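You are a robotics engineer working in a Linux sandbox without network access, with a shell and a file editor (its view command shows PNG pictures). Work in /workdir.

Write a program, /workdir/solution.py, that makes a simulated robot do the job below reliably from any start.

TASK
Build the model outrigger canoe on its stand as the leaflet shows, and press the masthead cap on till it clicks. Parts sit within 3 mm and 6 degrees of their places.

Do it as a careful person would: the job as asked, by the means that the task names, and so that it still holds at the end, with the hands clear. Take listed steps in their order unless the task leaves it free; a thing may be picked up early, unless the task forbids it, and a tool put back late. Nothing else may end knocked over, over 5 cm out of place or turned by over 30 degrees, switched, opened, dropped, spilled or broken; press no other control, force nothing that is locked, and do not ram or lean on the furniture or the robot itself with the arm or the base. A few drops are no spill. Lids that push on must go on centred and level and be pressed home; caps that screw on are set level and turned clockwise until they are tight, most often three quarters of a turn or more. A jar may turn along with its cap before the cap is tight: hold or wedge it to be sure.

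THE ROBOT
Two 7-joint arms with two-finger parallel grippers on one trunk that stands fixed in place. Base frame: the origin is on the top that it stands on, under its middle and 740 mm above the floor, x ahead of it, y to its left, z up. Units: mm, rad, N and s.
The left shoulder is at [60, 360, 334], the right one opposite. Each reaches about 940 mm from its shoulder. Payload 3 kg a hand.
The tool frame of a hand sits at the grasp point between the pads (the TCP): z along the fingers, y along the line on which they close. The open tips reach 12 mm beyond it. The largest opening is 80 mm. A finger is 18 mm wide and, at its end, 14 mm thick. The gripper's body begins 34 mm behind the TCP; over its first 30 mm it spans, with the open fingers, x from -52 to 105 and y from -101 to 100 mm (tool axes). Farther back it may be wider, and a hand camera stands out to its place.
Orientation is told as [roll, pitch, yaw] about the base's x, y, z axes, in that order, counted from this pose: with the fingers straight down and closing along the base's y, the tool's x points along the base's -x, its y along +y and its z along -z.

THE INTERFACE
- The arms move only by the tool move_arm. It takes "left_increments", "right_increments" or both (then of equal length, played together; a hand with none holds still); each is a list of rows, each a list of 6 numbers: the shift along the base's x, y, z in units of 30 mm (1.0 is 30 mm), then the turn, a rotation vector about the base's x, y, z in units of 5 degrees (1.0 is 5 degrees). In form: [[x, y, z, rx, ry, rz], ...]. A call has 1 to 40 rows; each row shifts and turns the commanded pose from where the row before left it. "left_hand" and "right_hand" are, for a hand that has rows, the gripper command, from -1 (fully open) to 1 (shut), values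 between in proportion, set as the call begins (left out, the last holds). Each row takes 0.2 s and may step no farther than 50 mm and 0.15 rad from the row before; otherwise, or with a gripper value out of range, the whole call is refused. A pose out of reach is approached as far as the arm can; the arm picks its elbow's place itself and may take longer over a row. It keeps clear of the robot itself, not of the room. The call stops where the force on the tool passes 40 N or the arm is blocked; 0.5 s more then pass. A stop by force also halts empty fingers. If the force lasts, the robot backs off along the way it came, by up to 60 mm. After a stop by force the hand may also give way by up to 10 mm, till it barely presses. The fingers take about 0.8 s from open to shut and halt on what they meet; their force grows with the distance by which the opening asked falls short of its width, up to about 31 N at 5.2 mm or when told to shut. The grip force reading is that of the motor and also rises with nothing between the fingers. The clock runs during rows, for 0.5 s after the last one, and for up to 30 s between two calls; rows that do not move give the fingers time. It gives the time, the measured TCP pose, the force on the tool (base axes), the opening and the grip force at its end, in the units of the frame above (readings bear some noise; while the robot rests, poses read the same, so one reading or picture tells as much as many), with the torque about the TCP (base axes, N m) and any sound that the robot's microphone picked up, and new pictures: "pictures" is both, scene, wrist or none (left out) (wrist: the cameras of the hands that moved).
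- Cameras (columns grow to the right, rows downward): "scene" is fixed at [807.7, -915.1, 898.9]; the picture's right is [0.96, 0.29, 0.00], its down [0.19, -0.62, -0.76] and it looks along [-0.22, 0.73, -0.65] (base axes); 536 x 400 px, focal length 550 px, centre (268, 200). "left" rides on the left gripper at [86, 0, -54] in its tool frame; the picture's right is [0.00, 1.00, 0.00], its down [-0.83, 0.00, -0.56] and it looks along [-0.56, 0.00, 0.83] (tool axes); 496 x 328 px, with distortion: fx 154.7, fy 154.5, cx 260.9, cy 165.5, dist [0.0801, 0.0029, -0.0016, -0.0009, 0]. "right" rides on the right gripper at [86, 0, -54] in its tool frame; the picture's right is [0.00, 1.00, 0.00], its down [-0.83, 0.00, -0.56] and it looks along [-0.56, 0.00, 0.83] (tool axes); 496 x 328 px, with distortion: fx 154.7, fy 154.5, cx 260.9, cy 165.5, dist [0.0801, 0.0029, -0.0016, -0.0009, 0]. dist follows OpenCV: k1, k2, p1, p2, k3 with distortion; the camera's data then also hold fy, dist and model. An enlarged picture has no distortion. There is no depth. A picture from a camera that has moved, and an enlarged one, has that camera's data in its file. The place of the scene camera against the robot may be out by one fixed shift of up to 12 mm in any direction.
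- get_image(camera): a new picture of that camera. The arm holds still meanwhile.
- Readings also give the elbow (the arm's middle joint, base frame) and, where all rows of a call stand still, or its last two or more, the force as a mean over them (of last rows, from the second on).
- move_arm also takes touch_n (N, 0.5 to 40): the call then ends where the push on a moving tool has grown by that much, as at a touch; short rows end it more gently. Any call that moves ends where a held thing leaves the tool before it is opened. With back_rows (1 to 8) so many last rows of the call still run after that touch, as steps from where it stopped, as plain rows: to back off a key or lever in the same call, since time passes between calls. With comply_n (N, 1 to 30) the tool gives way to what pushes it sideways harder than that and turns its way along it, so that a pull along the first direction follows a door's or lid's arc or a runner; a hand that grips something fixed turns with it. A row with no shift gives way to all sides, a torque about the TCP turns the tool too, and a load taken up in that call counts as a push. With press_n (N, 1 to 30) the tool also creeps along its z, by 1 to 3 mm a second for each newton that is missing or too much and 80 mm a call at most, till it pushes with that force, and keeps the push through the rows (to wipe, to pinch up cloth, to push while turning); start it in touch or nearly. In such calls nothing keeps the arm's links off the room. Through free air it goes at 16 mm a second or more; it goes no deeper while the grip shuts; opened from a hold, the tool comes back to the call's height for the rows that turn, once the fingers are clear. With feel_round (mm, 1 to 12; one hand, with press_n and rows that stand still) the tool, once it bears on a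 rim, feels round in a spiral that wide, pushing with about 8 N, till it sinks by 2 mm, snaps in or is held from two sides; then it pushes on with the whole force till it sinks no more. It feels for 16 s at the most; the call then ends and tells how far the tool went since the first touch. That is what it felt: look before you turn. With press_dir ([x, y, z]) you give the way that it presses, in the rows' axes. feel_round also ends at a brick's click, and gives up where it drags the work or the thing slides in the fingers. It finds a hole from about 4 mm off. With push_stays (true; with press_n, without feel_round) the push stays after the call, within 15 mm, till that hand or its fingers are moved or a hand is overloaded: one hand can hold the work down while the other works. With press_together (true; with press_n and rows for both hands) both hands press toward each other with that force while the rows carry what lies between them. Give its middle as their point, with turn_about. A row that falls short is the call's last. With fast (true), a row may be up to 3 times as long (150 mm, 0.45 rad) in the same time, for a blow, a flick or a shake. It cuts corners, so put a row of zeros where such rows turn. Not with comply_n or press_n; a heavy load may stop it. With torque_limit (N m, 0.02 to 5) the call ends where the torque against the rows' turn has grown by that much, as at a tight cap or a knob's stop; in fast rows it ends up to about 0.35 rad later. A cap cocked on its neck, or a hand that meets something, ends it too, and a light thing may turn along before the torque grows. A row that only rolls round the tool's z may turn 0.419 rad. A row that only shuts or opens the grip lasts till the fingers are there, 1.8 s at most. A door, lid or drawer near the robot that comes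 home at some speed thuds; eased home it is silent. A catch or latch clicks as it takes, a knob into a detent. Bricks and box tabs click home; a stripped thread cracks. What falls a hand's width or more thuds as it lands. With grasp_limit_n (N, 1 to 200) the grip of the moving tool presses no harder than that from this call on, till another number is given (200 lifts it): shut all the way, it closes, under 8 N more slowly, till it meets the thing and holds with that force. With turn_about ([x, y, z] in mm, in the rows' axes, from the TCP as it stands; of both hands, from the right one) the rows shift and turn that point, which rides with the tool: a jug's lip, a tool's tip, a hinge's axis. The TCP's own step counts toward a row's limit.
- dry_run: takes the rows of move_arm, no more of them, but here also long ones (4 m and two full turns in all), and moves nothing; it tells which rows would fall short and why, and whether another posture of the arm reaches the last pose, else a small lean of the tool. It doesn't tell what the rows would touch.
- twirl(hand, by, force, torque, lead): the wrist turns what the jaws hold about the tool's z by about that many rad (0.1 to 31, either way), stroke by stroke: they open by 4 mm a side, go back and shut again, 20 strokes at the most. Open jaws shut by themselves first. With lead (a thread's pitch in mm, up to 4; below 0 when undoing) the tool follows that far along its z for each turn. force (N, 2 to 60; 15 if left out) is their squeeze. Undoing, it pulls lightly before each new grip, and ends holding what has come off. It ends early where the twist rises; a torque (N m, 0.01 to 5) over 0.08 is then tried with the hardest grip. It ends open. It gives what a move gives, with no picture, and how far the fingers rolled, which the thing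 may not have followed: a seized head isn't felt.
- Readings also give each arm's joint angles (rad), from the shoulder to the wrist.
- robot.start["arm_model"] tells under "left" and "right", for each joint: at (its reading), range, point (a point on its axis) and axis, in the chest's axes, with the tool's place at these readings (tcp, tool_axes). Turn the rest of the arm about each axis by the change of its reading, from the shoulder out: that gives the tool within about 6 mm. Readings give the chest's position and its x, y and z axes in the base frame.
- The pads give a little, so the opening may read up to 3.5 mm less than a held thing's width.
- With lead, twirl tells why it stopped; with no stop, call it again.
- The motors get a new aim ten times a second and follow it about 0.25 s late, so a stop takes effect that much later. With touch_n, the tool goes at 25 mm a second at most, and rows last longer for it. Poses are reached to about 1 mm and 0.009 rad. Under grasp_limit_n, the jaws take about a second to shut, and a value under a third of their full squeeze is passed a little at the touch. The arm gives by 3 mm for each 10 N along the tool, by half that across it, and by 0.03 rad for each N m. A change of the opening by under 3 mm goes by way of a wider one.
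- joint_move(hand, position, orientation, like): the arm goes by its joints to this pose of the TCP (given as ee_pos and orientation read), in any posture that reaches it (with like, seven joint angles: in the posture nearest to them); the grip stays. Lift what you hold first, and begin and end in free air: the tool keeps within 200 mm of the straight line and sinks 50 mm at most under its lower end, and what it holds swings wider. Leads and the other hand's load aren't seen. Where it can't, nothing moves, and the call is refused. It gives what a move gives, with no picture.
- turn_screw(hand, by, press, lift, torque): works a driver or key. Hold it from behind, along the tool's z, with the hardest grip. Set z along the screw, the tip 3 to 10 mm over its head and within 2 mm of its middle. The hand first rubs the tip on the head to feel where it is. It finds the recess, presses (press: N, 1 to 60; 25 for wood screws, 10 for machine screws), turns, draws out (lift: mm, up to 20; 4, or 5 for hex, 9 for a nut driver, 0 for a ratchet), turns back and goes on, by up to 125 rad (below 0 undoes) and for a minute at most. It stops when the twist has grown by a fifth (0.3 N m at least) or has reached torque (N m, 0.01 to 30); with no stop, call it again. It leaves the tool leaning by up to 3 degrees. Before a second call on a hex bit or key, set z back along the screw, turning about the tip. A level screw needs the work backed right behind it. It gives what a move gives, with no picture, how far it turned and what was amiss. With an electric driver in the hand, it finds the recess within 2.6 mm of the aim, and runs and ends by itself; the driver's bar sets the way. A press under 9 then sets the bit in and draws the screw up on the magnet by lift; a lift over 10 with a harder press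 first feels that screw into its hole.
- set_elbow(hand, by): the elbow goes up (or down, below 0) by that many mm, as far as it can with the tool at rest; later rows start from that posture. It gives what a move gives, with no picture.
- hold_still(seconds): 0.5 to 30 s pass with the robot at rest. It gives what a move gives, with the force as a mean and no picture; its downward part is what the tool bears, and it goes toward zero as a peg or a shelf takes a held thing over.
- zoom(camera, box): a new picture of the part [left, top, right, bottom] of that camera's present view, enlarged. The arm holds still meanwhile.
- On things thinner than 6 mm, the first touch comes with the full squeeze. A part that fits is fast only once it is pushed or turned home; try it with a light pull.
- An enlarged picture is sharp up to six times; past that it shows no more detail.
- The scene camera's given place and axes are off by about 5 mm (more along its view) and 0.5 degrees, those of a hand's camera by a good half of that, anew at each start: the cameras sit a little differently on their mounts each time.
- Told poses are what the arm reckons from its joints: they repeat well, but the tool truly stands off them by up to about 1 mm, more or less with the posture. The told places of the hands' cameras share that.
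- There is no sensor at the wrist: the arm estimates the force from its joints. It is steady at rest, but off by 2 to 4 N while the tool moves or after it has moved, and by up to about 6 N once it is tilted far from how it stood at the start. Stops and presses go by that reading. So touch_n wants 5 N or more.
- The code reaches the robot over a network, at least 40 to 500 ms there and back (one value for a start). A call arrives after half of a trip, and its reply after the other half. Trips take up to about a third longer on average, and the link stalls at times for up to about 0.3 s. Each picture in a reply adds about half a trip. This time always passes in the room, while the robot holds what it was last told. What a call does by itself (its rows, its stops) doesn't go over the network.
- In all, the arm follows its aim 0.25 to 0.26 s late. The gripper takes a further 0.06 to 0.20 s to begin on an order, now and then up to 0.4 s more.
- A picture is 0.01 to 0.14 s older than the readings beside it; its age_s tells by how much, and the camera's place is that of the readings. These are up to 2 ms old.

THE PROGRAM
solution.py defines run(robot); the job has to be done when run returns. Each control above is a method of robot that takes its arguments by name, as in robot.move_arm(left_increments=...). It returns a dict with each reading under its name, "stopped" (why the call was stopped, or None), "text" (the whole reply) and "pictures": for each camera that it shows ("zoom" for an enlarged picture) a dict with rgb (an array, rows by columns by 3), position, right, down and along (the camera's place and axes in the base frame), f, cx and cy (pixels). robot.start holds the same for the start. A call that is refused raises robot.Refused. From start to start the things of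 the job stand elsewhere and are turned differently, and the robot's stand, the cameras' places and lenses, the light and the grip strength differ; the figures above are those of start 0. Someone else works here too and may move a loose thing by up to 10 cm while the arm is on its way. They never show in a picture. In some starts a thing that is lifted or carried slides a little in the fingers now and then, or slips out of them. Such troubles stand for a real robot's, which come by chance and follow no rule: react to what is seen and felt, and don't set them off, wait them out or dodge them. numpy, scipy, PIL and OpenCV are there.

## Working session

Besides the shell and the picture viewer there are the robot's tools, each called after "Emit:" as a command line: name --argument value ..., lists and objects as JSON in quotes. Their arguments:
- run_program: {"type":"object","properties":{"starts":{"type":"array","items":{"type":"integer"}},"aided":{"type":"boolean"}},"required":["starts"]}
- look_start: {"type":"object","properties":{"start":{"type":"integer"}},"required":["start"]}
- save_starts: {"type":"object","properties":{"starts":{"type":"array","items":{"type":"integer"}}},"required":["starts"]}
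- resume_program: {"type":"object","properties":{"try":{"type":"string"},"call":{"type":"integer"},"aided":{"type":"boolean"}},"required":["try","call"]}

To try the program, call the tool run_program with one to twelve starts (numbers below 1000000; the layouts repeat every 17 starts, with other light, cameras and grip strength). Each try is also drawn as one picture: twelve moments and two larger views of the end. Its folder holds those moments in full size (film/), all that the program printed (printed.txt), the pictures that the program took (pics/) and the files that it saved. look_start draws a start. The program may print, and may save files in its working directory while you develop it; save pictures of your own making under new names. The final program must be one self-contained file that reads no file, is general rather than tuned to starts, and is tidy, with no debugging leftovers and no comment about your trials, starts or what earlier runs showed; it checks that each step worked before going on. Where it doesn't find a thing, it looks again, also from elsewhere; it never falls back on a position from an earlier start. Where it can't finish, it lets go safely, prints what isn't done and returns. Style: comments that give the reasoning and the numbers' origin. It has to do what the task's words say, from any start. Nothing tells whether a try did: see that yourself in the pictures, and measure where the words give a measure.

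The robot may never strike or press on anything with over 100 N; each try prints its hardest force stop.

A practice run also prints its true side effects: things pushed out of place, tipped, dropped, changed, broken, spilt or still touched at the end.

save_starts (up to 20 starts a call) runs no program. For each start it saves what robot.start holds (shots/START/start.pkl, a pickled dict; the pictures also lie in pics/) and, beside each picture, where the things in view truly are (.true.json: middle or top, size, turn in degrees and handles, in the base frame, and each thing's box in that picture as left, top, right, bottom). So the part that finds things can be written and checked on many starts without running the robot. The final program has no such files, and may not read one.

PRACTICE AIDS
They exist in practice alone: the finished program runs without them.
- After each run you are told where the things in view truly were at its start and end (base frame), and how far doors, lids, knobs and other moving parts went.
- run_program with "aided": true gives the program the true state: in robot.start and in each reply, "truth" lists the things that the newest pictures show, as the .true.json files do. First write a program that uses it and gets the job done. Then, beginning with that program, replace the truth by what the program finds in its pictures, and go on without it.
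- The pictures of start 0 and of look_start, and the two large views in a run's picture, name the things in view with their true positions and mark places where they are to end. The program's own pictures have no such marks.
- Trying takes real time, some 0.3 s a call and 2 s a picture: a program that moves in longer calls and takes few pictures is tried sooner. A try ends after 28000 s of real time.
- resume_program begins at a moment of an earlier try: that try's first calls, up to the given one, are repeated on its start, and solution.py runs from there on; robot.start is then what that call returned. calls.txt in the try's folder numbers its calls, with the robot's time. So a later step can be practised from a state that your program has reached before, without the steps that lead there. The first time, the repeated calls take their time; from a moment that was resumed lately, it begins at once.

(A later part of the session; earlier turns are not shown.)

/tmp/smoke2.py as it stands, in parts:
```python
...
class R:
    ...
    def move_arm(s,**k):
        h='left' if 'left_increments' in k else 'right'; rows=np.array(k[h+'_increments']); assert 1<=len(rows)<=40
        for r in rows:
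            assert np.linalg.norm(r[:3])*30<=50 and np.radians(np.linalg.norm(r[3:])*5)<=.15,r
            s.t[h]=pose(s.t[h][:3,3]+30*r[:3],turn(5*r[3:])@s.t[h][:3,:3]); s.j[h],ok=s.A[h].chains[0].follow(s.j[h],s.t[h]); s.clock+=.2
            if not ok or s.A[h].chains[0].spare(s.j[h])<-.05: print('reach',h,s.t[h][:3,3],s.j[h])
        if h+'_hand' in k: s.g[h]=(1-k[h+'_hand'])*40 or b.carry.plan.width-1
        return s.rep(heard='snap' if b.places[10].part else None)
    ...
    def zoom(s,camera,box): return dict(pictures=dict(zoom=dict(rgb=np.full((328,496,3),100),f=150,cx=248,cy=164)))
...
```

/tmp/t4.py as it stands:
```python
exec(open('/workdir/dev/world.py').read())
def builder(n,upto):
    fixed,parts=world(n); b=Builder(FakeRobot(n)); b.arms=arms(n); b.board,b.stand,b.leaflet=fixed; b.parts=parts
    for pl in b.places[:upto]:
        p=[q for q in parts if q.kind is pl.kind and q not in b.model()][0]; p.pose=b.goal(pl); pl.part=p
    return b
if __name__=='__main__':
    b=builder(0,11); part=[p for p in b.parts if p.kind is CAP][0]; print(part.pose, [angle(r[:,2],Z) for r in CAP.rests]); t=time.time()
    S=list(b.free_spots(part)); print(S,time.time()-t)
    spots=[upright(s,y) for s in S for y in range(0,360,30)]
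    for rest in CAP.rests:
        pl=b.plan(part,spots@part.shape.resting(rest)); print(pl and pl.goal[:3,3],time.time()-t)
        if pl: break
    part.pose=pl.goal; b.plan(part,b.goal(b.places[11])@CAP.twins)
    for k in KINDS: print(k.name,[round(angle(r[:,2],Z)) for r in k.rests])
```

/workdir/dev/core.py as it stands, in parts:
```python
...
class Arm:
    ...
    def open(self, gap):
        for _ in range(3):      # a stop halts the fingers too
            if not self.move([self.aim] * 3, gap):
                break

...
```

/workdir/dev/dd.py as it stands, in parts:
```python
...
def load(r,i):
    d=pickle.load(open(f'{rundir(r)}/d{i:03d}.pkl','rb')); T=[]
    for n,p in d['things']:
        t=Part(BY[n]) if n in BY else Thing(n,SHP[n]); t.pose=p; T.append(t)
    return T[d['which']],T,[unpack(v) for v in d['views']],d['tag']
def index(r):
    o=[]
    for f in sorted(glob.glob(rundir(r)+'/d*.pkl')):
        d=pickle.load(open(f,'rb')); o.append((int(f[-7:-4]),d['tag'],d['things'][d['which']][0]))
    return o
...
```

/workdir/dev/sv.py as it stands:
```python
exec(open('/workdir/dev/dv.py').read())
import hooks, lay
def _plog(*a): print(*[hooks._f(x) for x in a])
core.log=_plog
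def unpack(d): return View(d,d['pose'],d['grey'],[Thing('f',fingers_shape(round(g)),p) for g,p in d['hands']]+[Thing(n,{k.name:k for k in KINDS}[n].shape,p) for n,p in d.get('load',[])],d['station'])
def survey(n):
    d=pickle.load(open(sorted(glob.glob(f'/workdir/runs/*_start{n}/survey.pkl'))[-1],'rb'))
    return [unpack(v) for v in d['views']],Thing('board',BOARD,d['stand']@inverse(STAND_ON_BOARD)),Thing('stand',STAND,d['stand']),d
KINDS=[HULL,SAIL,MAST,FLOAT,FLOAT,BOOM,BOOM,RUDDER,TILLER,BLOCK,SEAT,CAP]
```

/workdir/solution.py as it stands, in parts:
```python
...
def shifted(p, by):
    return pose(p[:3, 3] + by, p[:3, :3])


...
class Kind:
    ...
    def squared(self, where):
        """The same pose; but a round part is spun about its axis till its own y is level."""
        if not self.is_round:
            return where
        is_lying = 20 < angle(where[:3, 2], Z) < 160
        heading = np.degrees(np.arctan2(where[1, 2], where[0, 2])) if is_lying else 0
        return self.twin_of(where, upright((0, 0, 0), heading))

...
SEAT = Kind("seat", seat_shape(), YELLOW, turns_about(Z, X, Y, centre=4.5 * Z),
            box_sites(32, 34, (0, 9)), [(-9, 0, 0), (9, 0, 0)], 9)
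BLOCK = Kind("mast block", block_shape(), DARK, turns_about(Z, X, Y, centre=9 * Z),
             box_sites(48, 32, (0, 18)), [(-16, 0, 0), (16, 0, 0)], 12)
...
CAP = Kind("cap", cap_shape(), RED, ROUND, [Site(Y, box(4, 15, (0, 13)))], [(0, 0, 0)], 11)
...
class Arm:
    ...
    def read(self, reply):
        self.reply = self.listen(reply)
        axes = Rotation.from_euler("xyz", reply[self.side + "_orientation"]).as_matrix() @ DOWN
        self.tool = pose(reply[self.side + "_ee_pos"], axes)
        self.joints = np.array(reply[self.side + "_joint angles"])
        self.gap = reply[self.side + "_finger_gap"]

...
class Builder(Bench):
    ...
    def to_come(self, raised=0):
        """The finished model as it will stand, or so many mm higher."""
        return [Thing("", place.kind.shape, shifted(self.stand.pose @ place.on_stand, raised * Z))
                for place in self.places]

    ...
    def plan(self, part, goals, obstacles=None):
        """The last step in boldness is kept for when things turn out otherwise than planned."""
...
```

```bash
cd /workdir; awk '$2>310 && $2<520' runs/029_start425015/calls.txt | sed 's/ s / /' | paste - - - - - - ; python3 - <<'E'
import glob,json
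for run,lo,hi in (('029_start425015',310,520),('029_start272010',135,205)):
    num=lambda f:int(f.split('/')[-1].split('_')[0])
    fs=sorted(glob.glob(f'/workdir/runs/{run}/pics/*zoom.png'),key=num)
    zs=[l.split() for l in open(f'/workdir/runs/{run}/calls.txt') if 'zoom' in l]
    for f,z in zip(fs,zs):
        if lo<float(z[1])<hi:
            j=json.load(open(f[:-3]+'json'))
            print(run[-6:],num(f),z[0],z[1],[round(v) for v in j['position']],[round(v,2) for v in j['right']],[round(v,2) for v in j['along']])
E
```

```text
204 311.2 move_arm	205 312.3 hold_still	206 312.3 zoom	207 314.2 move_arm	208 315.6 move_arm	209 316.6 hold_still
210 317.6 hold_still	211 317.7 zoom	212 319.3 move_arm	213 320.3 hold_still	214 320.4 zoom	215 321.8 move_arm
216 322.8 hold_still	217 322.9 zoom	218 323.3 zoom	219 324.4 move_arm	220 325.3 move_arm	221 326.3 move_arm
222 327.2 move_arm	223 329.7 move_arm	224 330.7 hold_still	225 330.8 zoom	226 331.6 move_arm	227 333.6 move_arm
228 335.3 move_arm	229 336.8 move_arm	230 339.0 move_arm	231 340.0 hold_still	232 340.1 zoom	233 344.2 move_arm
234 345.3 hold_still	235 345.3 zoom	236 351.5 move_arm	237 352.7 joint_move	238 359.1 move_arm	239 360.1 hold_still
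240 360.2 zoom	241 364.3 move_arm	242 365.3 hold_still	243 365.4 zoom	244 371.0 move_arm	245 372.1 hold_still
246 372.1 zoom	247 373.4 move_arm	248 374.6 move_arm	249 375.7 move_arm	250 376.9 move_arm	251 378.7 move_arm
252 381.0 move_arm	253 382.0 hold_still	254 383.4 move_arm	255 385.3 move_arm	256 387.0 move_arm	257 388.1 hold_still
258 388.1 zoom	259 392.2 move_arm	260 393.3 hold_still	261 393.3 zoom	262 397.4 move_arm	263 398.5 hold_still
264 398.5 zoom	265 402.6 move_arm	266 403.7 hold_still	267 403.7 zoom	268 411.7 move_arm	269 412.7 joint_move
270 413.8 hold_still	271 413.8 zoom	272 413.9 zoom	273 414.0 zoom	274 414.0 zoom	275 415.1 hold_still
276 415.1 zoom	277 415.2 zoom	278 415.3 zoom	279 415.4 zoom	280 422.1 move_arm	281 423.1 hold_still
282 423.2 zoom	283 427.3 move_arm	284 428.3 hold_still	285 428.4 zoom	286 433.7 move_arm	287 434.8 hold_still
288 434.8 zoom	289 436.1 move_arm	290 437.3 move_arm	291 438.5 move_arm	292 439.6 move_arm	293 441.4 move_arm
294 443.3 move_arm	295 444.4 hold_still	296 444.4 zoom	297 447.4 move_arm	298 448.6 hold_still	299 449.6 hold_still
300 451.0 move_arm	301 452.9 move_arm	302 454.9 move_arm	303 455.9 hold_still	304 456.0 zoom	305 460.1 move_arm
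306 461.1 hold_still	307 461.2 zoom	308 469.8 move_arm	309 470.9 hold_still	310 470.9 zoom	311 477.7 move_arm
312 478.8 joint_move	313 478.8 zoom	314 478.9 zoom	315 478.9 zoom	316 479.0 zoom	317 480.1 hold_still
318 480.1 zoom	319 480.2 zoom	320 480.3 zoom	321 480.4 zoom	322 488.5 move_arm	323 489.6 hold_still
324 489.6 zoom	325 489.7 zoom	326 489.8 zoom	327 489.8 zoom	328 497.1 move_arm	329 498.1 hold_still
330 498.2 zoom	331 498.2 zoom	332 498.3 zoom	333 498.4 zoom	334 507.7 move_arm	335 508.8 hold_still
336 508.8 zoom	337 508.9 zoom	338 509.0 zoom	339 509.0 zoom	340 514.3 move_arm	341 515.4 joint_move
425015 235 206 312.3 [451, -46, 184] [0.0, 1.0, -0.01] [0.56, -0.01, -0.83]
425015 241 211 317.7 [451, -19, 135] [0.0, 1.0, -0.01] [0.57, -0.01, -0.82]
425015 244 214 320.4 [450, -74, 135] [0.0, 1.0, -0.01] [0.57, -0.01, -0.82]
425015 247 217 322.9 [450, -46, 135] [0.0, 1.0, -0.01] [0.57, -0.01, -0.82]
425015 248 218 323.3 [450, -46, 135] [0.0, 1.0, -0.01] [0.57, -0.01, -0.82]
425015 255 225 330.8 [448, -50, 113] [0.0, 1.0, -0.0] [0.57, -0.0, -0.82]
425015 263 232 340.1 [453, 11, 227] [-0.0, 1.0, -0.0] [0.56, 0.0, -0.83]
425015 266 235 345.3 [532, 92, 226] [1.0, 0.0, -0.0] [-0.0, -0.56, -0.83]
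425015 272 240 360.2 [547, -245, 200] [0.0, 1.0, -0.0] [0.56, -0.0, -0.83]
425015 275 243 365.4 [626, -325, 200] [-1.0, 0.0, -0.0] [0.0, 0.56, -0.83]
425015 279 246 372.1 [562, -244, 118] [0.0, 1.0, -0.0] [0.56, -0.0, -0.83]
425015 291 258 388.1 [545, -245, 200] [0.0, 1.0, 0.0] [0.56, 0.0, -0.83]
425015 295 261 393.3 [624, -324, 200] [-1.0, 0.0, -0.0] [0.0, 0.56, -0.83]
425015 298 264 398.5 [563, -72, 240] [-0.87, 0.5, 0.0] [0.28, 0.48, -0.83]
425015 301 267 403.7 [529, 56, 240] [0.5, 0.87, 0.01] [0.49, -0.27, -0.83]
425015 306 271 413.8 [304, 430, 423] [0.0, 1.0, 0.0] [0.56, 0.0, -0.83]
425015 307 272 413.9 [304, 430, 423] [0.0, 1.0, 0.0] [0.56, 0.0, -0.83]
425015 308 273 414.0 [304, 430, 423] [0.0, 1.0, 0.0] [0.56, 0.0, -0.83]
425015 309 274 414.0 [304, 430, 423] [0.0, 1.0, 0.0] [0.56, 0.0, -0.83]
425015 311 276 415.1 [304, -430, 425] [0.0, 1.0, 0.0] [0.56, 0.0, -0.83]
425015 312 277 415.2 [304, -430, 425] [0.0, 1.0, 0.0] [0.56, 0.0, -0.83]
425015 313 278 415.3 [304, -430, 425] [0.0, 1.0, 0.0] [0.56, 0.0, -0.83]
425015 314 279 415.4 [304, -430, 425] [0.0, 1.0, 0.0] [0.56, 0.0, -0.83]
425015 317 282 423.2 [545, -244, 200] [0.0, 1.0, 0.0] [0.56, 0.0, -0.83]
425015 320 285 428.4 [625, -325, 200] [-1.0, 0.0, 0.0] [0.0, 0.56, -0.83]
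425015 323 288 434.8 [733, -246, 119] [-0.01, -1.0, 0.01] [-0.56, -0.0, -0.83]
425015 332 296 444.4 [734, -246, 112] [-0.01, -1.0, -0.0] [-0.56, 0.01, -0.83]
425015 340 304 456.0 [694, -16, 249] [-0.0, -1.0, -0.0] [-0.56, 0.0, -0.83]
425015 344 307 461.2 [614, -96, 249] [-1.0, 0.0, 0.0] [0.0, 0.57, -0.82]
425015 347 310 470.9 [614, -96, 294] [-1.0, 0.0, 0.0] [0.0, 0.57, -0.82]
425015 350 313 478.8 [304, 430, 423] [0.0, 1.0, 0.0] [0.56, 0.0, -0.83]
425015 351 314 478.9 [304, 430, 423] [0.0, 1.0, 0.0] [0.56, 0.0, -0.83]
425015 352 315 478.9 [304, 430, 423] [0.0, 1.0, 0.0] [0.56, 0.0, -0.83]
425015 353 316 479.0 [304, 430, 423] [0.0, 1.0, 0.0] [0.56, 0.0, -0.83]
425015 355 318 480.1 [304, -430, 425] [0.0, 1.0, 0.0] [0.56, -0.0, -0.83]
425015 356 319 480.2 [304, -430, 425] [0.0, 1.0, 0.0] [0.56, -0.0, -0.83]
425015 357 320 480.3 [304, -430, 425] [0.0, 1.0, 0.0] [0.56, -0.0, -0.83]
425015 358 321 480.4 [304, -430, 425] [0.0, 1.0, 0.0] [0.56, -0.0, -0.83]
425015 362 324 489.6 [688, 154, 383] [0.5, -0.86, 0.0] [-0.48, -0.28, -0.83]
425015 363 325 489.7 [688, 154, 383] [0.5, -0.86, 0.0] [-0.48, -0.28, -0.83]
425015 364 326 489.8 [688, 154, 383] [0.5, -0.86, 0.0] [-0.48, -0.28, -0.83]
425015 365 327 489.8 [688, 154, 383] [0.5, -0.86, 0.0] [-0.48, -0.28, -0.83]
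425015 368 330 498.2 [689, 454, 383] [0.5, -0.86, 0.0] [-0.48, -0.28, -0.83]
425015 369 331 498.2 [689, 454, 383] [0.5, -0.86, 0.0] [-0.48, -0.28, -0.83]
425015 370 332 498.3 [689, 454, 383] [0.5, -0.86, 0.0] [-0.48, -0.28, -0.83]
425015 371 333 498.4 [689, 454, 383] [0.5, -0.86, 0.0] [-0.48, -0.28, -0.83]
425015 374 336 508.8 [465, 131, 383] [-0.94, 0.34, 0.0] [0.19, 0.53, -0.83]
425015 375 337 508.9 [465, 131, 383] [-0.94, 0.34, 0.0] [0.19, 0.53, -0.83]
425015 376 338 509.0 [465, 131, 383] [-0.94, 0.34, 0.0] [0.19, 0.53, -0.83]
425015 377 339 509.0 [465, 131, 383] [-0.94, 0.34, 0.0] [0.19, 0.53, -0.83]
272010 85 68 138.8 [634, 332, 144] [0.0, 1.0, 0.0] [0.56, 0.0, -0.83]
272010 90 72 146.5 [697, 268, 144] [-1.0, -0.0, -0.0] [0.0, 0.56, -0.83]
272010 96 77 158.7 [698, 289, 126] [-1.0, 0.0, 0.01] [-0.01, 0.21, -0.98]
272010 105 85 169.6 [699, 278, 122] [-1.0, -0.0, 0.02] [-0.02, 0.2, -0.98]
272010 114 92 183.7 [580, 127, 174] [-1.0, -0.01, 0.0] [-0.0, 0.56, -0.83]
272010 118 95 194.1 [642, 190, 174] [0.01, -1.0, -0.0] [-0.56, -0.0, -0.83]
272010 121 98 202.2 [641, 190, 293] [0.01, -1.0, -0.0] [-0.56, -0.0, -0.83]
```

```bash
cd /workdir; python3 - <<'E'
import cv2,numpy as np
L=[('029_start425015',n) for n in (279,291,295,317,320,323,332,340,344)]+[('029_start272010',n) for n in (96,105,114)]
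ims=[cv2.putText(cv2.resize(cv2.imread(f'runs/{r}/pics/{n:03d}_zoom.png'),(480,320),interpolation=cv2.INTER_AREA),f'{r[-6:]} {n}',(3,14),0,.5,(255,255,255)) for r,n in L]
cv2.imwrite('pics/a.png',np.vstack([np.hstack(ims[i:i+3]) for i in range(0,12,3)]))
E
cat src/22_parts.py; ls runs/029_start272010/film
```

```text
# ----------------------------------------------------------------------------------------------
# Parts: how each can be gripped, how it can lie, and how it goes into the model.
# ----------------------------------------------------------------------------------------------

PAD_SIDE = 18.0     # the pads are square
PAD_MIDDLE = 3.0    # so far beyond the TCP, since the tips reach 12 mm beyond it


def turns_about(*axes, centre=(0, 0, 0)):
    """No turn at all, and half turns about these axes."""
    return [np.eye(4)] + [nudge(pose(centre), np.r_[0, 0, 0, 180 * axis]) for axis in axes]


ROUND = [upright((0, 0, 0), yaw) for yaw in range(0, 360, 15)]


# A site for a grip: the closing axis, the box between the pads, a cost for sites that hold less
# firmly, and the rotation vector by which axis and box are turned.
Site = collections.namedtuple("Site", "axis corners cost slant", defaults=(0, (0, 0, 0)))


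def box_sites(x, y, z):
    """Across either pair of sides or, where the hand has no room for that, from corner to corner."""
    return [Site(X, box(x, y, z)), Site(Y, box(x, y, z)),
            Site(X, box(np.hypot(x, y) - 0.5, 2, z), 1.5, np.degrees(np.arctan2(y, x)) * Z)]


class Kind:
    """What equal parts have in common.

    paint   the colour to look for
    twins   the turns after which the part is the same as before
    sites   where it can be gripped
    keys    the points that have to meet a peg, hole or slot
    depth   how far it goes down from there to its seat
    homes   its places in the holders of the board, in the board's frame
    blind   the side from which the hand's camera sees it, or its place, badly, scaled by the cost"""

    def __init__(self, name, shape, paint, twins, sites, keys, depth, homes=(), blind=(0, 0, 0)):
        self.name, self.shape, self.paint, self.twins = name, shape, paint, np.array(twins)
        self.sites, self.keys, self.depth, self.homes = sites, np.array(keys, float), depth, homes
        self.blind, self.is_round = blind, twins is ROUND
        self.lift = max(20, depth) + 4      # frees it from its seat and from the deepest holder

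    def twin_of(self, where, near):
        """Of the poses in which a part is the same as at where, the one turned most like near."""
        if self.is_round:
            return pose(where[:3, 3], swing(near[:3, 2], where[:3, 2]) @ near[:3, :3])
        return max(where @ self.twins, key=lambda p: np.sum(p[:3, :3] * near[:3, :3]))

    def squared(self, where):
        """The same pose; but a round part is spun about its axis till its own y is level."""
        if not self.is_round:
            return where
        is_lying = 20 < angle(where[:3, 2], Z) < 160
        heading = np.degrees(np.arctan2(where[1, 2], where[0, 2])) if is_lying else 0
        return self.twin_of(where, upright((0, 0, 0), heading))

    def grips(self):
        """Tool poses in the part's frame, with the widths between the pads and their costs."""
        ticks = (np.arange(9) - 4) * PAD_SIDE / 9
        pad = np.array([(x, 0, z) for x in ticks for z in ticks])
        poses, widths, costs = [], [], []
        for axis, corners, extra, slant in self.sites:
            frame, middle, size = pose(rotation=turn(slant)), corners.mean(0), np.ptp(corners, axis=0)
            # A pad may overhang a small face, so that the fingertips keep off what lies below.
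            spans = [[0] if closing else np.linspace(-s / 2, s / 2, 9) if s > 40
                     else np.arange(-s / 2 - 4, s / 2 + 5.1, 1.5 if s < 25 else 4)
                     for closing, s in zip(axis, size)]
            spots = np.array(list(itertools.product(*spans)))
            lever = np.linalg.norm((apply(frame, middle + spots) - self.shape.centre_of_mass)[:, :2], axis=1)
            for side, pitch in itertools.product((axis, -axis), np.arange(0, 360, 7.5)):
                along = turn(pitch * axis) @ np.roll(axis, 1)
                axes = np.array([np.cross(side, along), side, along]).T
                # The camera is on the side of the tool's x.
                blindness = max(0.0, apply(frame, axes[:, 0]) @ self.blind)
                inside = np.clip((size / 2 - np.abs(spots[:, None] + pad @ axes.T)) / 2 + 0.5, 0, 1)
                area = inside.prod(2).mean(1) * PAD_SIDE ** 2
                share = area / np.minimum(size, PAD_SIDE)[axis == 0].prod()
                for k in np.flatnonzero(share > 0.35):
                    poses.append(frame @ pose(middle + spots[k] - PAD_MIDDLE * axes[:, 2], axes))
                    widths.append(size @ axis)
                    costs.append(extra + blindness + 3 * (1 - min(share[k], 1)) ** 2 + lever[k] / 60)
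        return np.array(poses), np.array(widths), np.array(costs)

    def rests(self):
        """The rotations in which it lies still on level ground, the most upright one first."""
        hull = Solid(self.paint, self.shape.corners)
        normals, centre = hull.planes[:, :3], self.shape.centre_of_mass
        heights = -(normals @ centre + hull.planes[:, 3])
        # Nothing stays balanced with its weight higher up than the hull has on its keel.
        stable = (hull.outside(centre + heights[:, None] * normals) < 1e-3) & (heights < 33)
        downs = []
        for down in normals[stable][np.argsort(heights[stable].round(1) + normals[stable, 2] / 50)]:
            # If a tilt of 8 degrees lowers its weight, a push of 4 degrees topples it.
            tilted = unit(lathe([(2 * np.tan(np.radians(8)), 1)])) @ swing(Z, down).T
            level, *tipped = ((hull.points - centre) @ np.vstack([down, tilted]).T).max(0)
            is_new = all(angle(self.twins[:, :3, :3] @ down, other).min() > 20 for other in downs)
            if is_new and min(tipped) > level - 0.01:
                downs.append(down)
        return [self.squared(pose(rotation=swing(down, -Z)))[:3, :3]
                for down in sorted(downs, key=lambda down: down[2])]


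HULL = Kind("hull", hull_shape(), TEAK, turns_about(),
            [Site(Y, box(90, 46, (35, DECK))), Site(X, box((-10.6, 26.6), 4, (45, 53.5)), 1.5)],
            [(-40, 0, 0), (40, 0, 0)], 8, [upright((-120, -60, BOARD_TOP), 90)])
FLOAT = Kind("float", float_shape(), BLUE, turns_about(Z),
             [Site(Y, box(90, 20, (8, 16.7))), Site(X, box((55, 65), 4, (18, DECK)), 0.7),
              Site(Y, box((58, 62), 10, (18, DECK)), 1), Site(Z, box(47, 9.6, (0, 16.7)), 0.5)],
             [(-25, 0, 0), (25, 0, 0)], 8, [upright((65, y, BOARD_TOP)) for y in (225, 280)])
# So near the ground, the hand can seldom turn a fallen float upright in one go. It lies part of the way
# up with its body on the table, 17 mm from the board, and its posts on the rim (board's frame).
PROPPED = [upright((0, 0, 0), yaw) @ pose((x, -half - 17, 0), turn(-68.5 * X)) @ pose((0, -10, -8))
           for yaw, half, end in ((0, 360, 90), (90, 170, 270), (180, 360, 90), (270, 170, 270))
           for x in (-end, end)]
BOOM = Kind("boom", boom_shape(), PINE, turns_about(Z, X, Y, centre=4.5 * Z),
            [Site(Y, box(90, 14, (0, 9))), Site(Z, box(90, 14, (0, 9)))],
            [(-80, 0, 0), (80, 0, 0)], 13, [upright((70, y, 19)) for y in (-255, -305)])
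SEAT = Kind("seat", seat_shape(), YELLOW, turns_about(Z, X, Y, centre=4.5 * Z),
            box_sites(32, 34, (0, 9)), [(-9, 0, 0), (9, 0, 0)], 9)
BLOCK = Kind("mast block", block_shape(), DARK, turns_about(Z, X, Y, centre=9 * Z),
             box_sites(48, 32, (0, 18)), [(-16, 0, 0), (16, 0, 0)], 12)
RUDDER = Kind("rudder", rudder_shape(), RED, turns_about(),
              [Site(Y, box((-18, 6), 12, (2, 20))), Site(X, box((-18, 6), 12, (5, 20)), 0.7)],
              [(-3, 0, -13), (3, 0, -13)], 13, [upright((-130, -260, 48), 90)], blind=X)
TILLER = Kind("tiller", tiller_shape(), DARK, turns_about(),
              [Site(Y, box(22, 13, (0, 13))), Site(X, box((-11, 48), 6, (1, 7)), 0.7)],
              [(-3, 0, 0), (3, 0, 0)], 18, [upright((130, -178, 19), 90)], blind=-1.5 * X)
MAST = Kind("mast", mast_shape(), PINE, ROUND,
            [Site(Y, box(4, 9.4, (101, 135))), Site(Y, box(4, 9.8, (5, 101)), 1.5)],
            [(0, 0, 0)], 18, [upright((70, 332, BOARD_TOP))])
SAIL_SAG = (-2.2, -3.3, 0)      # its collar has play, so it hangs out of level on post and mast
SAIL = Kind("sail", sail_shape(), CREAM, turns_about(),
            [Site(X, box(18, 16, (0, 16)), 0.5), Site(Y, box(8, (-8, 14), (4, 12)), 0.5),
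             # If it has fallen on its collar: across the yard, or by either bare end of that.
             Site(Y, box((-125, 115), (8, 14), (4.3, 8.3)), 4, 37.3 * Y),
             *[Site(Z, box(x, (9, 13), (3.3, 9.3)), 4, 37.3 * Y) for x in ((118, 125.8), (-138.5, -131))]],
            [(0, 0, 0)], 27, [upright((-115, 245, 112.5), 90) @ pose(rotation=turn(SAIL_SAG))],
            blind=9 * Y)
CAP = Kind("cap", cap_shape(), RED, ROUND, [Site(Y, box(4, 15, (0, 13)))], [(0, 0, 0)], 11)


class Part(Thing):
    def __init__(self, kind):
        super().__init__(kind.name, kind.shape)
        self.kind = kind
        self.views = []             # the close pictures that its pose was taken from
        self.misses = []            # the tool poses from which it could not be picked up
        self.laid = []              # the poses in which it has been laid aside
        self.is_measured = self.was_lifted = self.has_lacked_room = False

    def offset_from(self, where):
        """How far the part is from a pose, in mm and in degrees."""
        off = difference(self.kind.twin_of(where, self.pose), self.pose)
        return np.linalg.norm(off[:3]), np.linalg.norm(off[3:])


00_0s.png
01_47s.png
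02_100s.png
03_247s.png
04_402s.png
05_655s.png
06_948s.png
07_1169s.png
08_1441s.png
09_1886s.png
10_2334s.png
11_2746s.png
```

View /workdir/pics/a.png

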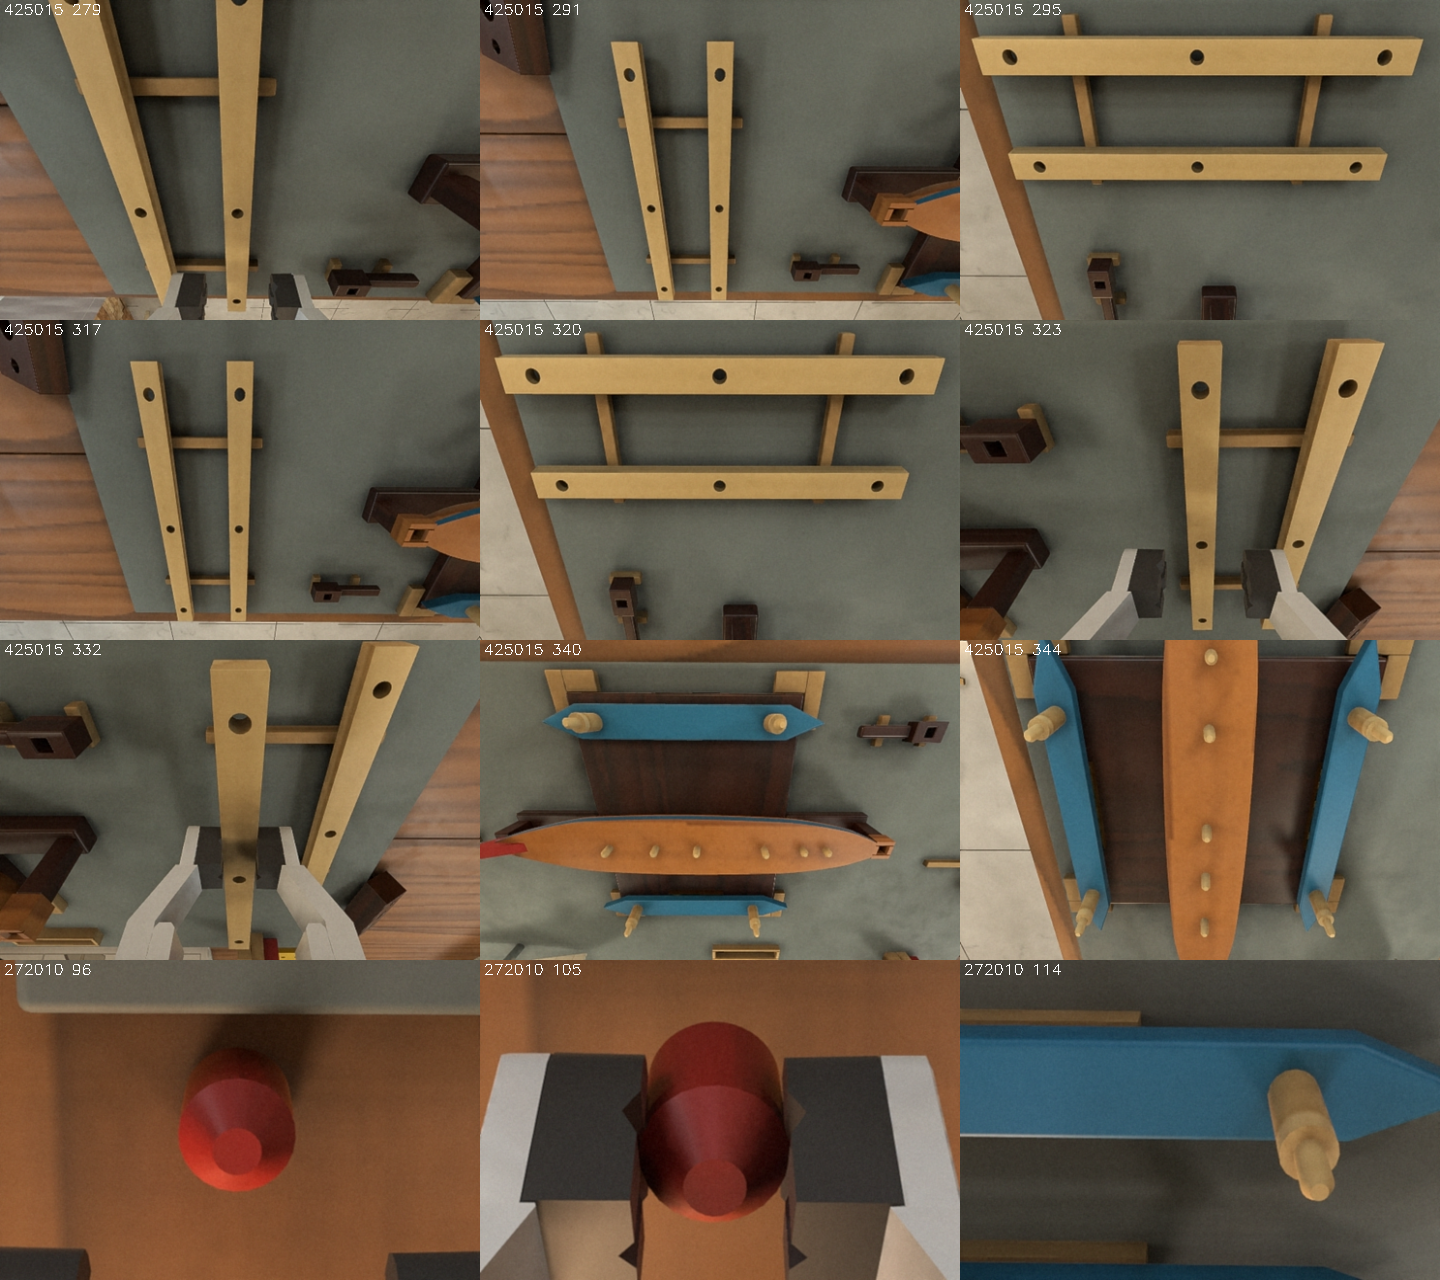

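```bash
cd /workdir; grep -H "in the way" runs/*/printed.txt | awk -F'[/:]' '{split($2,a,"start"); print a[2]%17, $2, $4}' | sort -n | tail -60; cat /tmp/smoke.py | head -80
```

```text
# runs the whole program against a kinematic stand-in whose pictures are blank and whose fits always agree
exec(open('/tmp/t4.py').read().split("if __name__")[0])
core.dump=lambda *a:None
L=[]; core.log=lambda *a:L.append(' '.join(hooks._f(x) for x in a))
n=int(sys.argv[1]); b=builder(n,0)
class R:
    class Refused(Exception): pass
    def __init__(s): s.t={a.side:a.tool for a in b.arms}; s.j={a.side:a.joints for a in b.arms}; s.j0=dict(s.j); s.g={'left':80,'right':80}; s.clock=0; s.A={a.side:a for a in b.arms}
    def rep(s,**k):
        d=dict(stopped=None,clock=s.clock,text='',**k)
        for h,t in s.t.items(): d.update({h+'_ee_pos':t[:3,3],h+'_orientation':Rotation.from_matrix(t[:3,:3]@DOWN).as_euler('xyz'),h+'_joint angles':s.j[h],h+'_force':[0,0,0],h+'_finger_gap':s.g[h]})
        return d
    def move_arm(s,**k):
        h='left' if 'left_increments' in k else 'right'; rows=np.array(k[h+'_increments']); assert 1<=len(rows)<=40
        for r in rows:
            assert np.linalg.norm(r[:3])*30<=50 and np.radians(np.linalg.norm(r[3:])*5)<=.15,r
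            s.t[h]=pose(s.t[h][:3,3]+30*r[:3],turn(5*r[3:])@s.t[h][:3,:3]); s.j[h],ok=s.A[h].chains[0].follow(s.j[h],s.t[h]); s.clock+=.2
            if not ok or s.A[h].chains[0].spare(s.j[h])<-.05: print('reach',h,s.t[h][:3,3],s.j[h])
        if h+'_hand' in k: s.g[h]=(1-k[h+'_hand'])*40 or b.carry.plan.width-1
        return s.rep(heard='snap' if b.places[10].part else None)
    def hold_still(s,seconds): return s.rep()
    def joint_move(s,hand,position,orientation,like): s.t[hand]=pose(position,DOWN); s.j[hand]=s.j0[hand]; return s.rep()
    def zoom(s,camera,box): return dict(pictures=dict(zoom=dict(rgb=np.full((328,496,3),100),f=150,cx=248,cy=164)))
r=R()
for a in b.arms: a.robot=r; a.grey=np.full(3,100.); a.sounds=b.sounds; a.is_parked=True
for p in b.parts: p.is_measured=p.kind is not CAP
def fi(s,things,views,others,spread,frame=None,search=True): s.things=things; s.before=[t.pose for t in things]; s.frame=np.eye(4); s.change=np.zeros(6); s.score=.95; s.count=100; np.array(spread,float).reshape(6)
Evidence.worth=lambda s,sh,P:np.full(len(P),.3); Fit.__init__=fi; core.LIMIT_MM=5; core.ways_to_lie=lambda *a:[(0,np.eye(4))]
b.clear_ground(); print([p.kind.name for p in b.build()],r.clock)
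for a in b.arms: b.park(a)
print('\n'.join(l[:150] for l in L if 'TROUBLE' in l))
b.places[10].part=None; b.set_right(b.parts[[p.kind for p in b.parts].index(SAIL)],b.places[10]); b.take_stock(b.loose())
```

View /workdir/runs/029_start272010/film/02_100s.png

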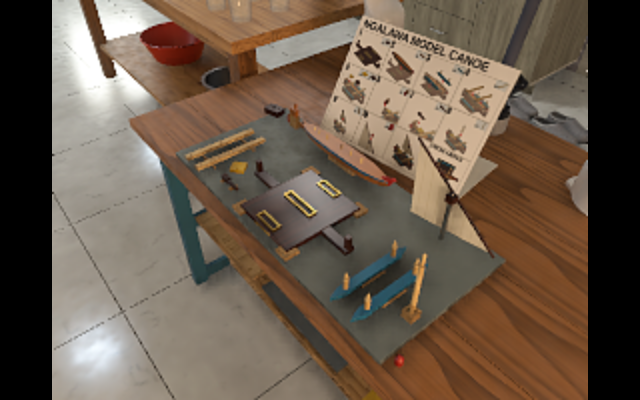

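```bash
cd /workdir; python3 - <<'E'
import glob,json,re
num=lambda f:int(f.split('/')[-1].split('_')[0])
for d in sorted(glob.glob('runs/02[89]_start*')):
    fs=sorted(glob.glob(f'{d}/pics/*zoom.png'),key=num)
    calls=[l.split() for l in open(f'{d}/calls.txt')]
    zs=[c for c in calls if 'zoom' in c]
    out=[]
    for f,z in list(zip(fs,zs))[22:34]:
        j=json.load(open(f[:-3]+'json'))
        out.append(tuple(round(v) for v in j['position']))
    n=int(d.split('start')[1]); print(n,n%17,zs[21][1],zs[22][1],out[:5])
E
sed -n 1,60p /tmp/t4.py
```

```text
10201 1 87.6 125.0 [(341, -100, 242), (436, -190, 243), (435, -175, 136), (434, -175, 130), (610, -114, 141)]
11224 4 96.0 133.4 [(253, -145, 250), (348, -241, 250), (442, -148, 144), (437, -147, 137), (471, -84, 147)]
12245 5 90.9 127.4 [(336, -198, 248), (435, -295, 247), (436, -274, 136), (435, -275, 129), (611, -213, 139)]
13269 9 97.7 135.2 [(341, -148, 243), (435, -240, 243), (435, -235, 125), (434, -232, 119), (611, -171, 128)]
14293 13 90.2 128.0 [(338, -49, 244), (435, -143, 245), (435, -112, 147), (435, -117, 140), (610, -56, 151)]
3402 2 92.7 129.5 [(435, 210, 254), (622, 251, 191), (498, 290, 109), (500, 289, 104), (610, 55, 205)]
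4086 6 100.9 138.4 [(343, -150, 242), (439, -240, 243), (435, -236, 125), (434, -232, 118), (611, -169, 128)]
5108 8 87.6 125.2 [(295, -47, 248), (386, -139, 248), (386, -112, 148), (385, -116, 142), (561, -54, 152)]
6132 12 90.3 128.2 [(339, -46, 246), (432, -142, 245), (434, -123, 135), (434, -124, 129), (610, -63, 139)]
7154 14 92.7 129.2 [(310, -196, 248), (404, -294, 248), (329, -186, 167), (326, -186, 163), (529, -131, 172)]
8176 16 95.5 134.1 [(329, -22, 240), (418, -116, 240), (419, -152, 239), (330, -58, 239), (420, -155, 134)]
9180 0 86.5 124.2 [(241, -48, 247), (335, -142, 246), (335, -126, 135), (335, -126, 128), (510, -66, 137)]
170003 3 85.3 123.0 [(341, -49, 242), (436, -141, 242), (436, -112, 147), (435, -118, 141), (610, -56, 152)]
221007 7 97.6 138.7 [(634, -82, 142), (717, -100, 141), (602, -48, 98), (601, -49, 92), (366, -312, 132)]
272010 10 100.0 138.8 [(634, 332, 144), (697, 268, 144), (698, 289, 126), (699, 278, 122), (580, 127, 174)]
340011 11 87.0 124.5 [(285, -48, 246), (384, -144, 246), (384, -144, 119), (384, -138, 113), (560, -76, 124)]
425015 15 87.3 124.8 [(342, -50, 252), (437, -144, 251), (436, -100, 156), (436, -107, 151), (610, -48, 161)]
510002 2 90.7 127.3 [(435, 213, 250), (624, 250, 187), (500, 292, 109), (499, 290, 103), (611, 56, 205)]
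595008 8 89.9 127.8 [(294, -48, 237), (386, -138, 237), (387, -114, 146), (386, -116, 141), (562, -58, 151)]
680000 0 88.5 126.6 [(242, -49, 243), (336, -139, 243), (337, -126, 135), (335, -126, 128), (511, -66, 138)]
765014 14 92.2 128.5 [(312, -226, 246), (406, -316, 246), (408, -289, 245), (314, -199, 245), (330, -187, 168)]
850006 6 90.3 127.2 [(341, -147, 246), (436, -240, 246), (434, -225, 135), (433, -225, 128), (608, -163, 138)]
901012 12 102.6 141.2 [(341, -48, 242), (435, -141, 241), (437, -125, 136), (437, -124, 130), (611, -64, 139)]
952009 9 108.5 146.2 [(341, -146, 247), (436, -242, 247), (435, -234, 126), (435, -231, 119), (611, -169, 130)]
exec(open('/workdir/dev/world.py').read())
def builder(n,upto):
    fixed,parts=world(n); b=Builder(FakeRobot(n)); b.arms=arms(n); b.board,b.stand,b.leaflet=fixed; b.parts=parts
    for pl in b.places[:upto]:
        p=[q for q in parts if q.kind is pl.kind and q not in b.model()][0]; p.pose=b.goal(pl); pl.part=p
    return b
if __name__=='__main__':
    b=builder(0,11); part=[p for p in b.parts if p.kind is CAP][0]; print(part.pose, [angle(r[:,2],Z) for r in CAP.rests]); t=time.time()
    S=list(b.free_spots(part)); print(S,time.time()-t)
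    spots=[upright(s,y) for s in S for y in range(0,360,30)]
    for rest in CAP.rests:
        pl=b.plan(part,spots@part.shape.resting(rest)); print(pl and pl.goal[:3,3],time.time()-t)
        if pl: break
    part.pose=pl.goal; b.plan(part,b.goal(b.places[11])@CAP.twins)
    for k in KINDS: print(k.name,[round(angle(r[:,2],Z)) for r in k.rests])
```

```bash
cd /workdir; cat dev/world.py | head -60; cp solution.py /tmp/keep.py; cat build.sh; cat dev/ed.py; cat > /tmp/cg.py <<'E'
exec(open('/tmp/t4.py').read().split("if __name")[0])
core.log=lambda *a:None
n=int(sys.argv[1]); b=builder(n,0); rng=np.random.default_rng(0)
for part in b.parts:
    if part.kind in (SEAT,BLOCK,CAP):
        turn_at = [place.kind for place in b.places].index(part.kind)
        true=part.pose; res=[]
        for k in range(6):
            part.pose=shifted(true,(k>0)*np.r_[rng.normal(size=2)*5,0])
            g=part.kind.squared(part.pose) @ part.kind.twins
            res.append(''.join('ny'[bool(b.plan(part,g,ob))] for ob in ([b.board,b.stand]+b.to_come(25)[:turn_at],[b.board,b.stand])))
        print(n,part.name,true[:3,3].round(),res)
E
nproc; for n in 10 7 2 9; do timeout 200 python3 /tmp/cg.py $n 2>&1 | tail -4 & done; wait; cmp solution.py /tmp/keep.py
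```

```text
exec(open('/workdir/dev/sv.py').read())
KN={'hull':HULL,'float':FLOAT,'boom':BOOM,'block':BLOCK,'seat':SEAT,'rudder':RUDDER,'tiller':TILLER,'mast':MAST,'sail':SAIL,'cap':CAP}
class FakeRobot:
    def __init__(s,n): s.start=pickle.load(open(f'/workdir/shots/{n}/start.pkl','rb'))
def arms(n):
    A=[Arm(FakeRobot(n),s,[]) for s in('left','right')]
    for a in A: a.aim=a.tool=a.parking; a.joints=a.chains[0].follow(np.array([-.09,-.7,-.1,2.61,-.07,1.23,-.14]),a.parking)[0]
    for a in A: a.chain=a.chains[0]
    return A
def world(n):
    T=lay.truths(n); B=[t for t in T if t['name']=='canoe work board'][0]['centre']
    board=Thing('board',BOARD,upright((B[0],B[1],0))); stand=Thing('stand',STAND,board.pose@STAND_ON_BOARD)
    L=[t for t in T if 'leaflet' in t['name']]; L=L[0] if L else dict(centre=[205.4,-7.6,0],yaw=94.3) if n==8 else dict(centre=[B[0]-296,B[1],0],yaw=90)
    leaf=Thing('leaflet',LEAFLET,upright((*L['centre'][:2],0),L['yaw']-90)@pose((96,0,0)))
    parts=[]; rel=Relief([board,stand])
    for t in T:
        k=KN.get(t['name'].split()[-1])
        if k in (None,SAIL,MAST,RUDDER,TILLER,BOOM): continue
        p=Part(k); R=turn(t['yaw']*Z)@(turn(t['tilt']*X) if t['tilt']>60 else np.eye(3))
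        p.pose=pose(t['centre']-R@k.shape.middle,R)
        if 10<t['tilt']<60: p.pose=bedded(k.shape,p.pose,rel)
        else: p.pose=shifted(p.pose,-rel.room(np.vstack([p.corners,apply(p.pose,k.shape.skin(400)[0])]),0)*Z)
        parts.append(p)
    for k in (SAIL,MAST,RUDDER,TILLER,BOOM):
        for h in k.homes: p=Part(k); p.pose=board.pose@h; parts.append(p)
    return [board,stand,leaf],parts
S=lambda x,z,yaw=0,y=0: upright((x,y,z),yaw)
ORDER=[(HULL,[S(0,0)]),(FLOAT,[S(0,0,0,80),S(0,0,0,-80)]),(BOOM,[S(60,44,90),S(-60,44,90)]),(SEAT,[S(-99,44)]),(BLOCK,[S(8,44)]),(RUDDER,[S(-153,44)]),(TILLER,[S(-153,64)]),(MAST,[S(8,44)]),(SAIL,[S(8,179)]),(CAP,[S(8,196)])]

def bedded(shape, where, relief):
    """The pose, tilted like the ground under it and set down on that ground."""
    skin = shape.skin(160)[0]
    points = apply(where, skin)
    middle = points.mean(0)
    slope = np.linalg.lstsq((points - middle)[:, :2], relief.under(points, -1), rcond=None)[0]
    where = nudge(pose(middle), np.r_[0, 0, 0, turn_of(swing(Z, (*-slope, 1)))]) @ where
    return shifted(where, (1 - relief.room(apply(where, skin), -1)) * Z)


#!/bin/sh
# development build: with logging hooks
cd /workdir; cat dev/hooks.py src/*.py > dev/core.py; cp dev/core.py solution.py; python3 -c "import sys; sys.path.insert(0,'dev'); import core"
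def sub(p,*pairs):
    p='/workdir/src/'+p; s=open(p).read()
    for a,b in zip(pairs[::2],pairs[1::2]):
        assert s.count(a)==1,(p,a,s.count(a)); s=s.replace(a,b)
    open(p,'w').write(s)
def between(p,a,b,new):
    p='/workdir/src/'+p; s=open(p).read(); i=s.index(a); j=s.index(b,i) if b else len(s)
    open(p,'w').write(s[:i]+new+s[j:])
2
2 mast block [ 533. -525.    0.] ['yy', 'yy', 'yy', 'yy', 'yy', 'yy']
2 seat [ 368. -490.   10.] ['yy', 'yy', 'yy', 'yy', 'yy', 'yy']
2 cap [542. 216.  12.] ['yy', 'yy', 'yy', 'yy', 'yy', 'yy']
10 mast block [ 427. -395.   12.] ['yy', 'yy', 'yy', 'yy', 'yy', 'yy']
10 seat [ 637. -244.   12.] ['yy', 'yy', 'yy', 'yy', 'yy', 'yy']
10 cap [697. 335.   0.] ['yy', 'yy', 'yy', 'yy', 'yy', 'yy']
9 mast block [ 690. -460.    9.] ['yy', 'yy', 'yy', 'yy', 'yy', 'yy']
9 seat [ 463. -459.    9.] ['yy', 'yy', 'yy', 'yy', 'yy', 'yy']
9 cap [684. 259.  12.] ['yy', 'yy', 'yy', 'yy', 'yy', 'yy']
7 mast block [ 615. -360.   10.] ['yy', 'yy', 'yy', 'yy', 'yy', 'yy']
7 seat [ 364. -405.    0.] ['yy', 'yy', 'yy', 'yy', 'yy', 'yy']
7 cap [684. -48.   0.] ['ny', 'ny', 'ny', 'ny', 'ny', 'ny']
```

```bash
cd /workdir; cat > dev/fall.py <<'E'
import numpy as np
HAND, NAME, GOAL, RISE, STEP, LIMIT = "left", "cap", (560, 120), 40, 24, None
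def run(robot):
    p = np.array(robot.start[HAND + "_ee_pos"]); print(p, robot.start[HAND + "_finger_gap"], robot.start[HAND + "_grip_force"], robot.start["clock"])
    way = np.r_[np.array(GOAL) - p[:2], 0]; n = int(np.linalg.norm(way) / STEP) + 1
    rows = [[0, 0, RISE / 60, 0, 0, 0]] * 2 + [[0] * 6] * 2 + [[*(way / n / 30), 0, 0, 0]] * n + [[0] * 6] * 2
    k = {"grasp_limit_n": LIMIT} if LIMIT else {}
    r = robot.move_arm(**{HAND + "_increments": rows[:40]}, pictures="scene", **k)
    print(r["stopped"], r.get("heard"), r[HAND + "_ee_pos"], r[HAND + "_finger_gap"], r[HAND + "_grip_force"], r["clock"])
    for _ in range(4):
        print([(t["name"], t.get("centre"), t.get("tilt")) for t in r.get("truth", []) if NAME in t["name"]], r.get("heard"), r.get("clock"))
        r = robot.get_image(camera="scene")
E
cp dev/fall.py solution.py
```

```text
(no output)
```

Emit:
resume_program --try "029_start272010" --call 85 --aided true

```text
start 272010: the program ran to its end; ended at 175 s after 5 calls; force stops 0; side effects: canoe truck is still touched; canoe mast is still touched; canoe truck does not stay where it was left; picture: runs/030_start272010/film.png
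truly, at the start (base frame, mm): canoe hull middle [435.0, -97.0, 42.0], turned 90.0 degrees; outrigger float middle [620.0, 185.0, 41.0], turned 180.0 degrees; cross boom middle [625.0, -295.0, 24.0], turned 180.0 degrees; outrigger float middle [620.0, 240.0, 41.0], turned 180.0 degrees; cross boom middle [625.0, -345.0, 24.0], turned 180.0 degrees; mast block middle [427.0, -395.0, 21.0], turned 104.0 degrees; stern seat middle [637.0, -244.0, 17.0], turned 39.0 degrees; canoe rudder middle [425.0, -315.0, 51.0], turned 90.0 degrees; canoe tiller middle [685.0, -200.0, 26.0], turned 90.0 degrees; canoe mast middle [625.0, 292.0, 93.0], turned 90.0 degrees; lateen sail middle [437.0, 205.0, 112.0], turned 90.0 degrees; masthead cap middle [697.0, 335.0, 9.0], turned -48.0 degrees; model stand middle [610.0, -40.0, 33.0], turned 90.0 degrees; canoe work board middle [555.0, -40.0, 66.0], turned 90.0 degrees; canoe leaflet middle [250.0, -72.0, 133.0], turned 96.0 degrees
truly, at the end (base frame, mm): canoe hull middle [383.0, -262.0, 42.0], turned 95.0 degrees; outrigger float middle [542.0, 35.0, 41.0], turned -175.0 degrees; cross boom middle [591.0, -442.0, 24.0], turned -175.0 degrees; outrigger float middle [537.0, 90.0, 41.0], turned -175.0 degrees; cross boom middle [595.0, -491.0, 24.0], turned -175.0 degrees; mast block middle [402.0, -559.0, 21.0], turned 110.0 degrees; stern seat middle [598.0, -390.0, 17.0], turned 44.0 degrees; canoe rudder middle [393.0, -480.0, 51.0], turned 95.0 degrees; canoe tiller middle [642.0, -341.0, 26.0], turned 95.0 degrees; canoe mast middle [525.0, 126.0, 93.0], turned 110.0 degrees; lateen sail middle [358.0, 39.0, 112.0], turned 95.0 degrees; masthead cap middle [562.0, 122.0, 74.0], turned -48.0 degrees; model stand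 middle [552.0, -189.0, 33.0], turned 95.0 degrees; canoe work board middle [498.0, -195.0, 66.0], turned 95.0 degrees; canoe leaflet middle [221.0, -89.0, 133.0], turned 95.0 degrees
truly, parts that move: yellow box inner wall turns from 90 (shut) to 0 (open) degrees: 0 at the start, 0 to 0 on the way, 0 at the end
[697.8 337.   40.3] 14.3 23.0 169.6
None None [562.3, 125.3, 82.4] 14.3 23.4 173.8
[('masthead cap', [562.0, 123.0, 74.0], 1)] None 173.8
[('masthead cap', [562.0, 123.0, 74.0], 1)] None None
[('masthead cap', [562.0, 123.0, 74.0], 1)] None None
[('masthead cap', [562.0, 122.0, 74.0], 1)] None None
```

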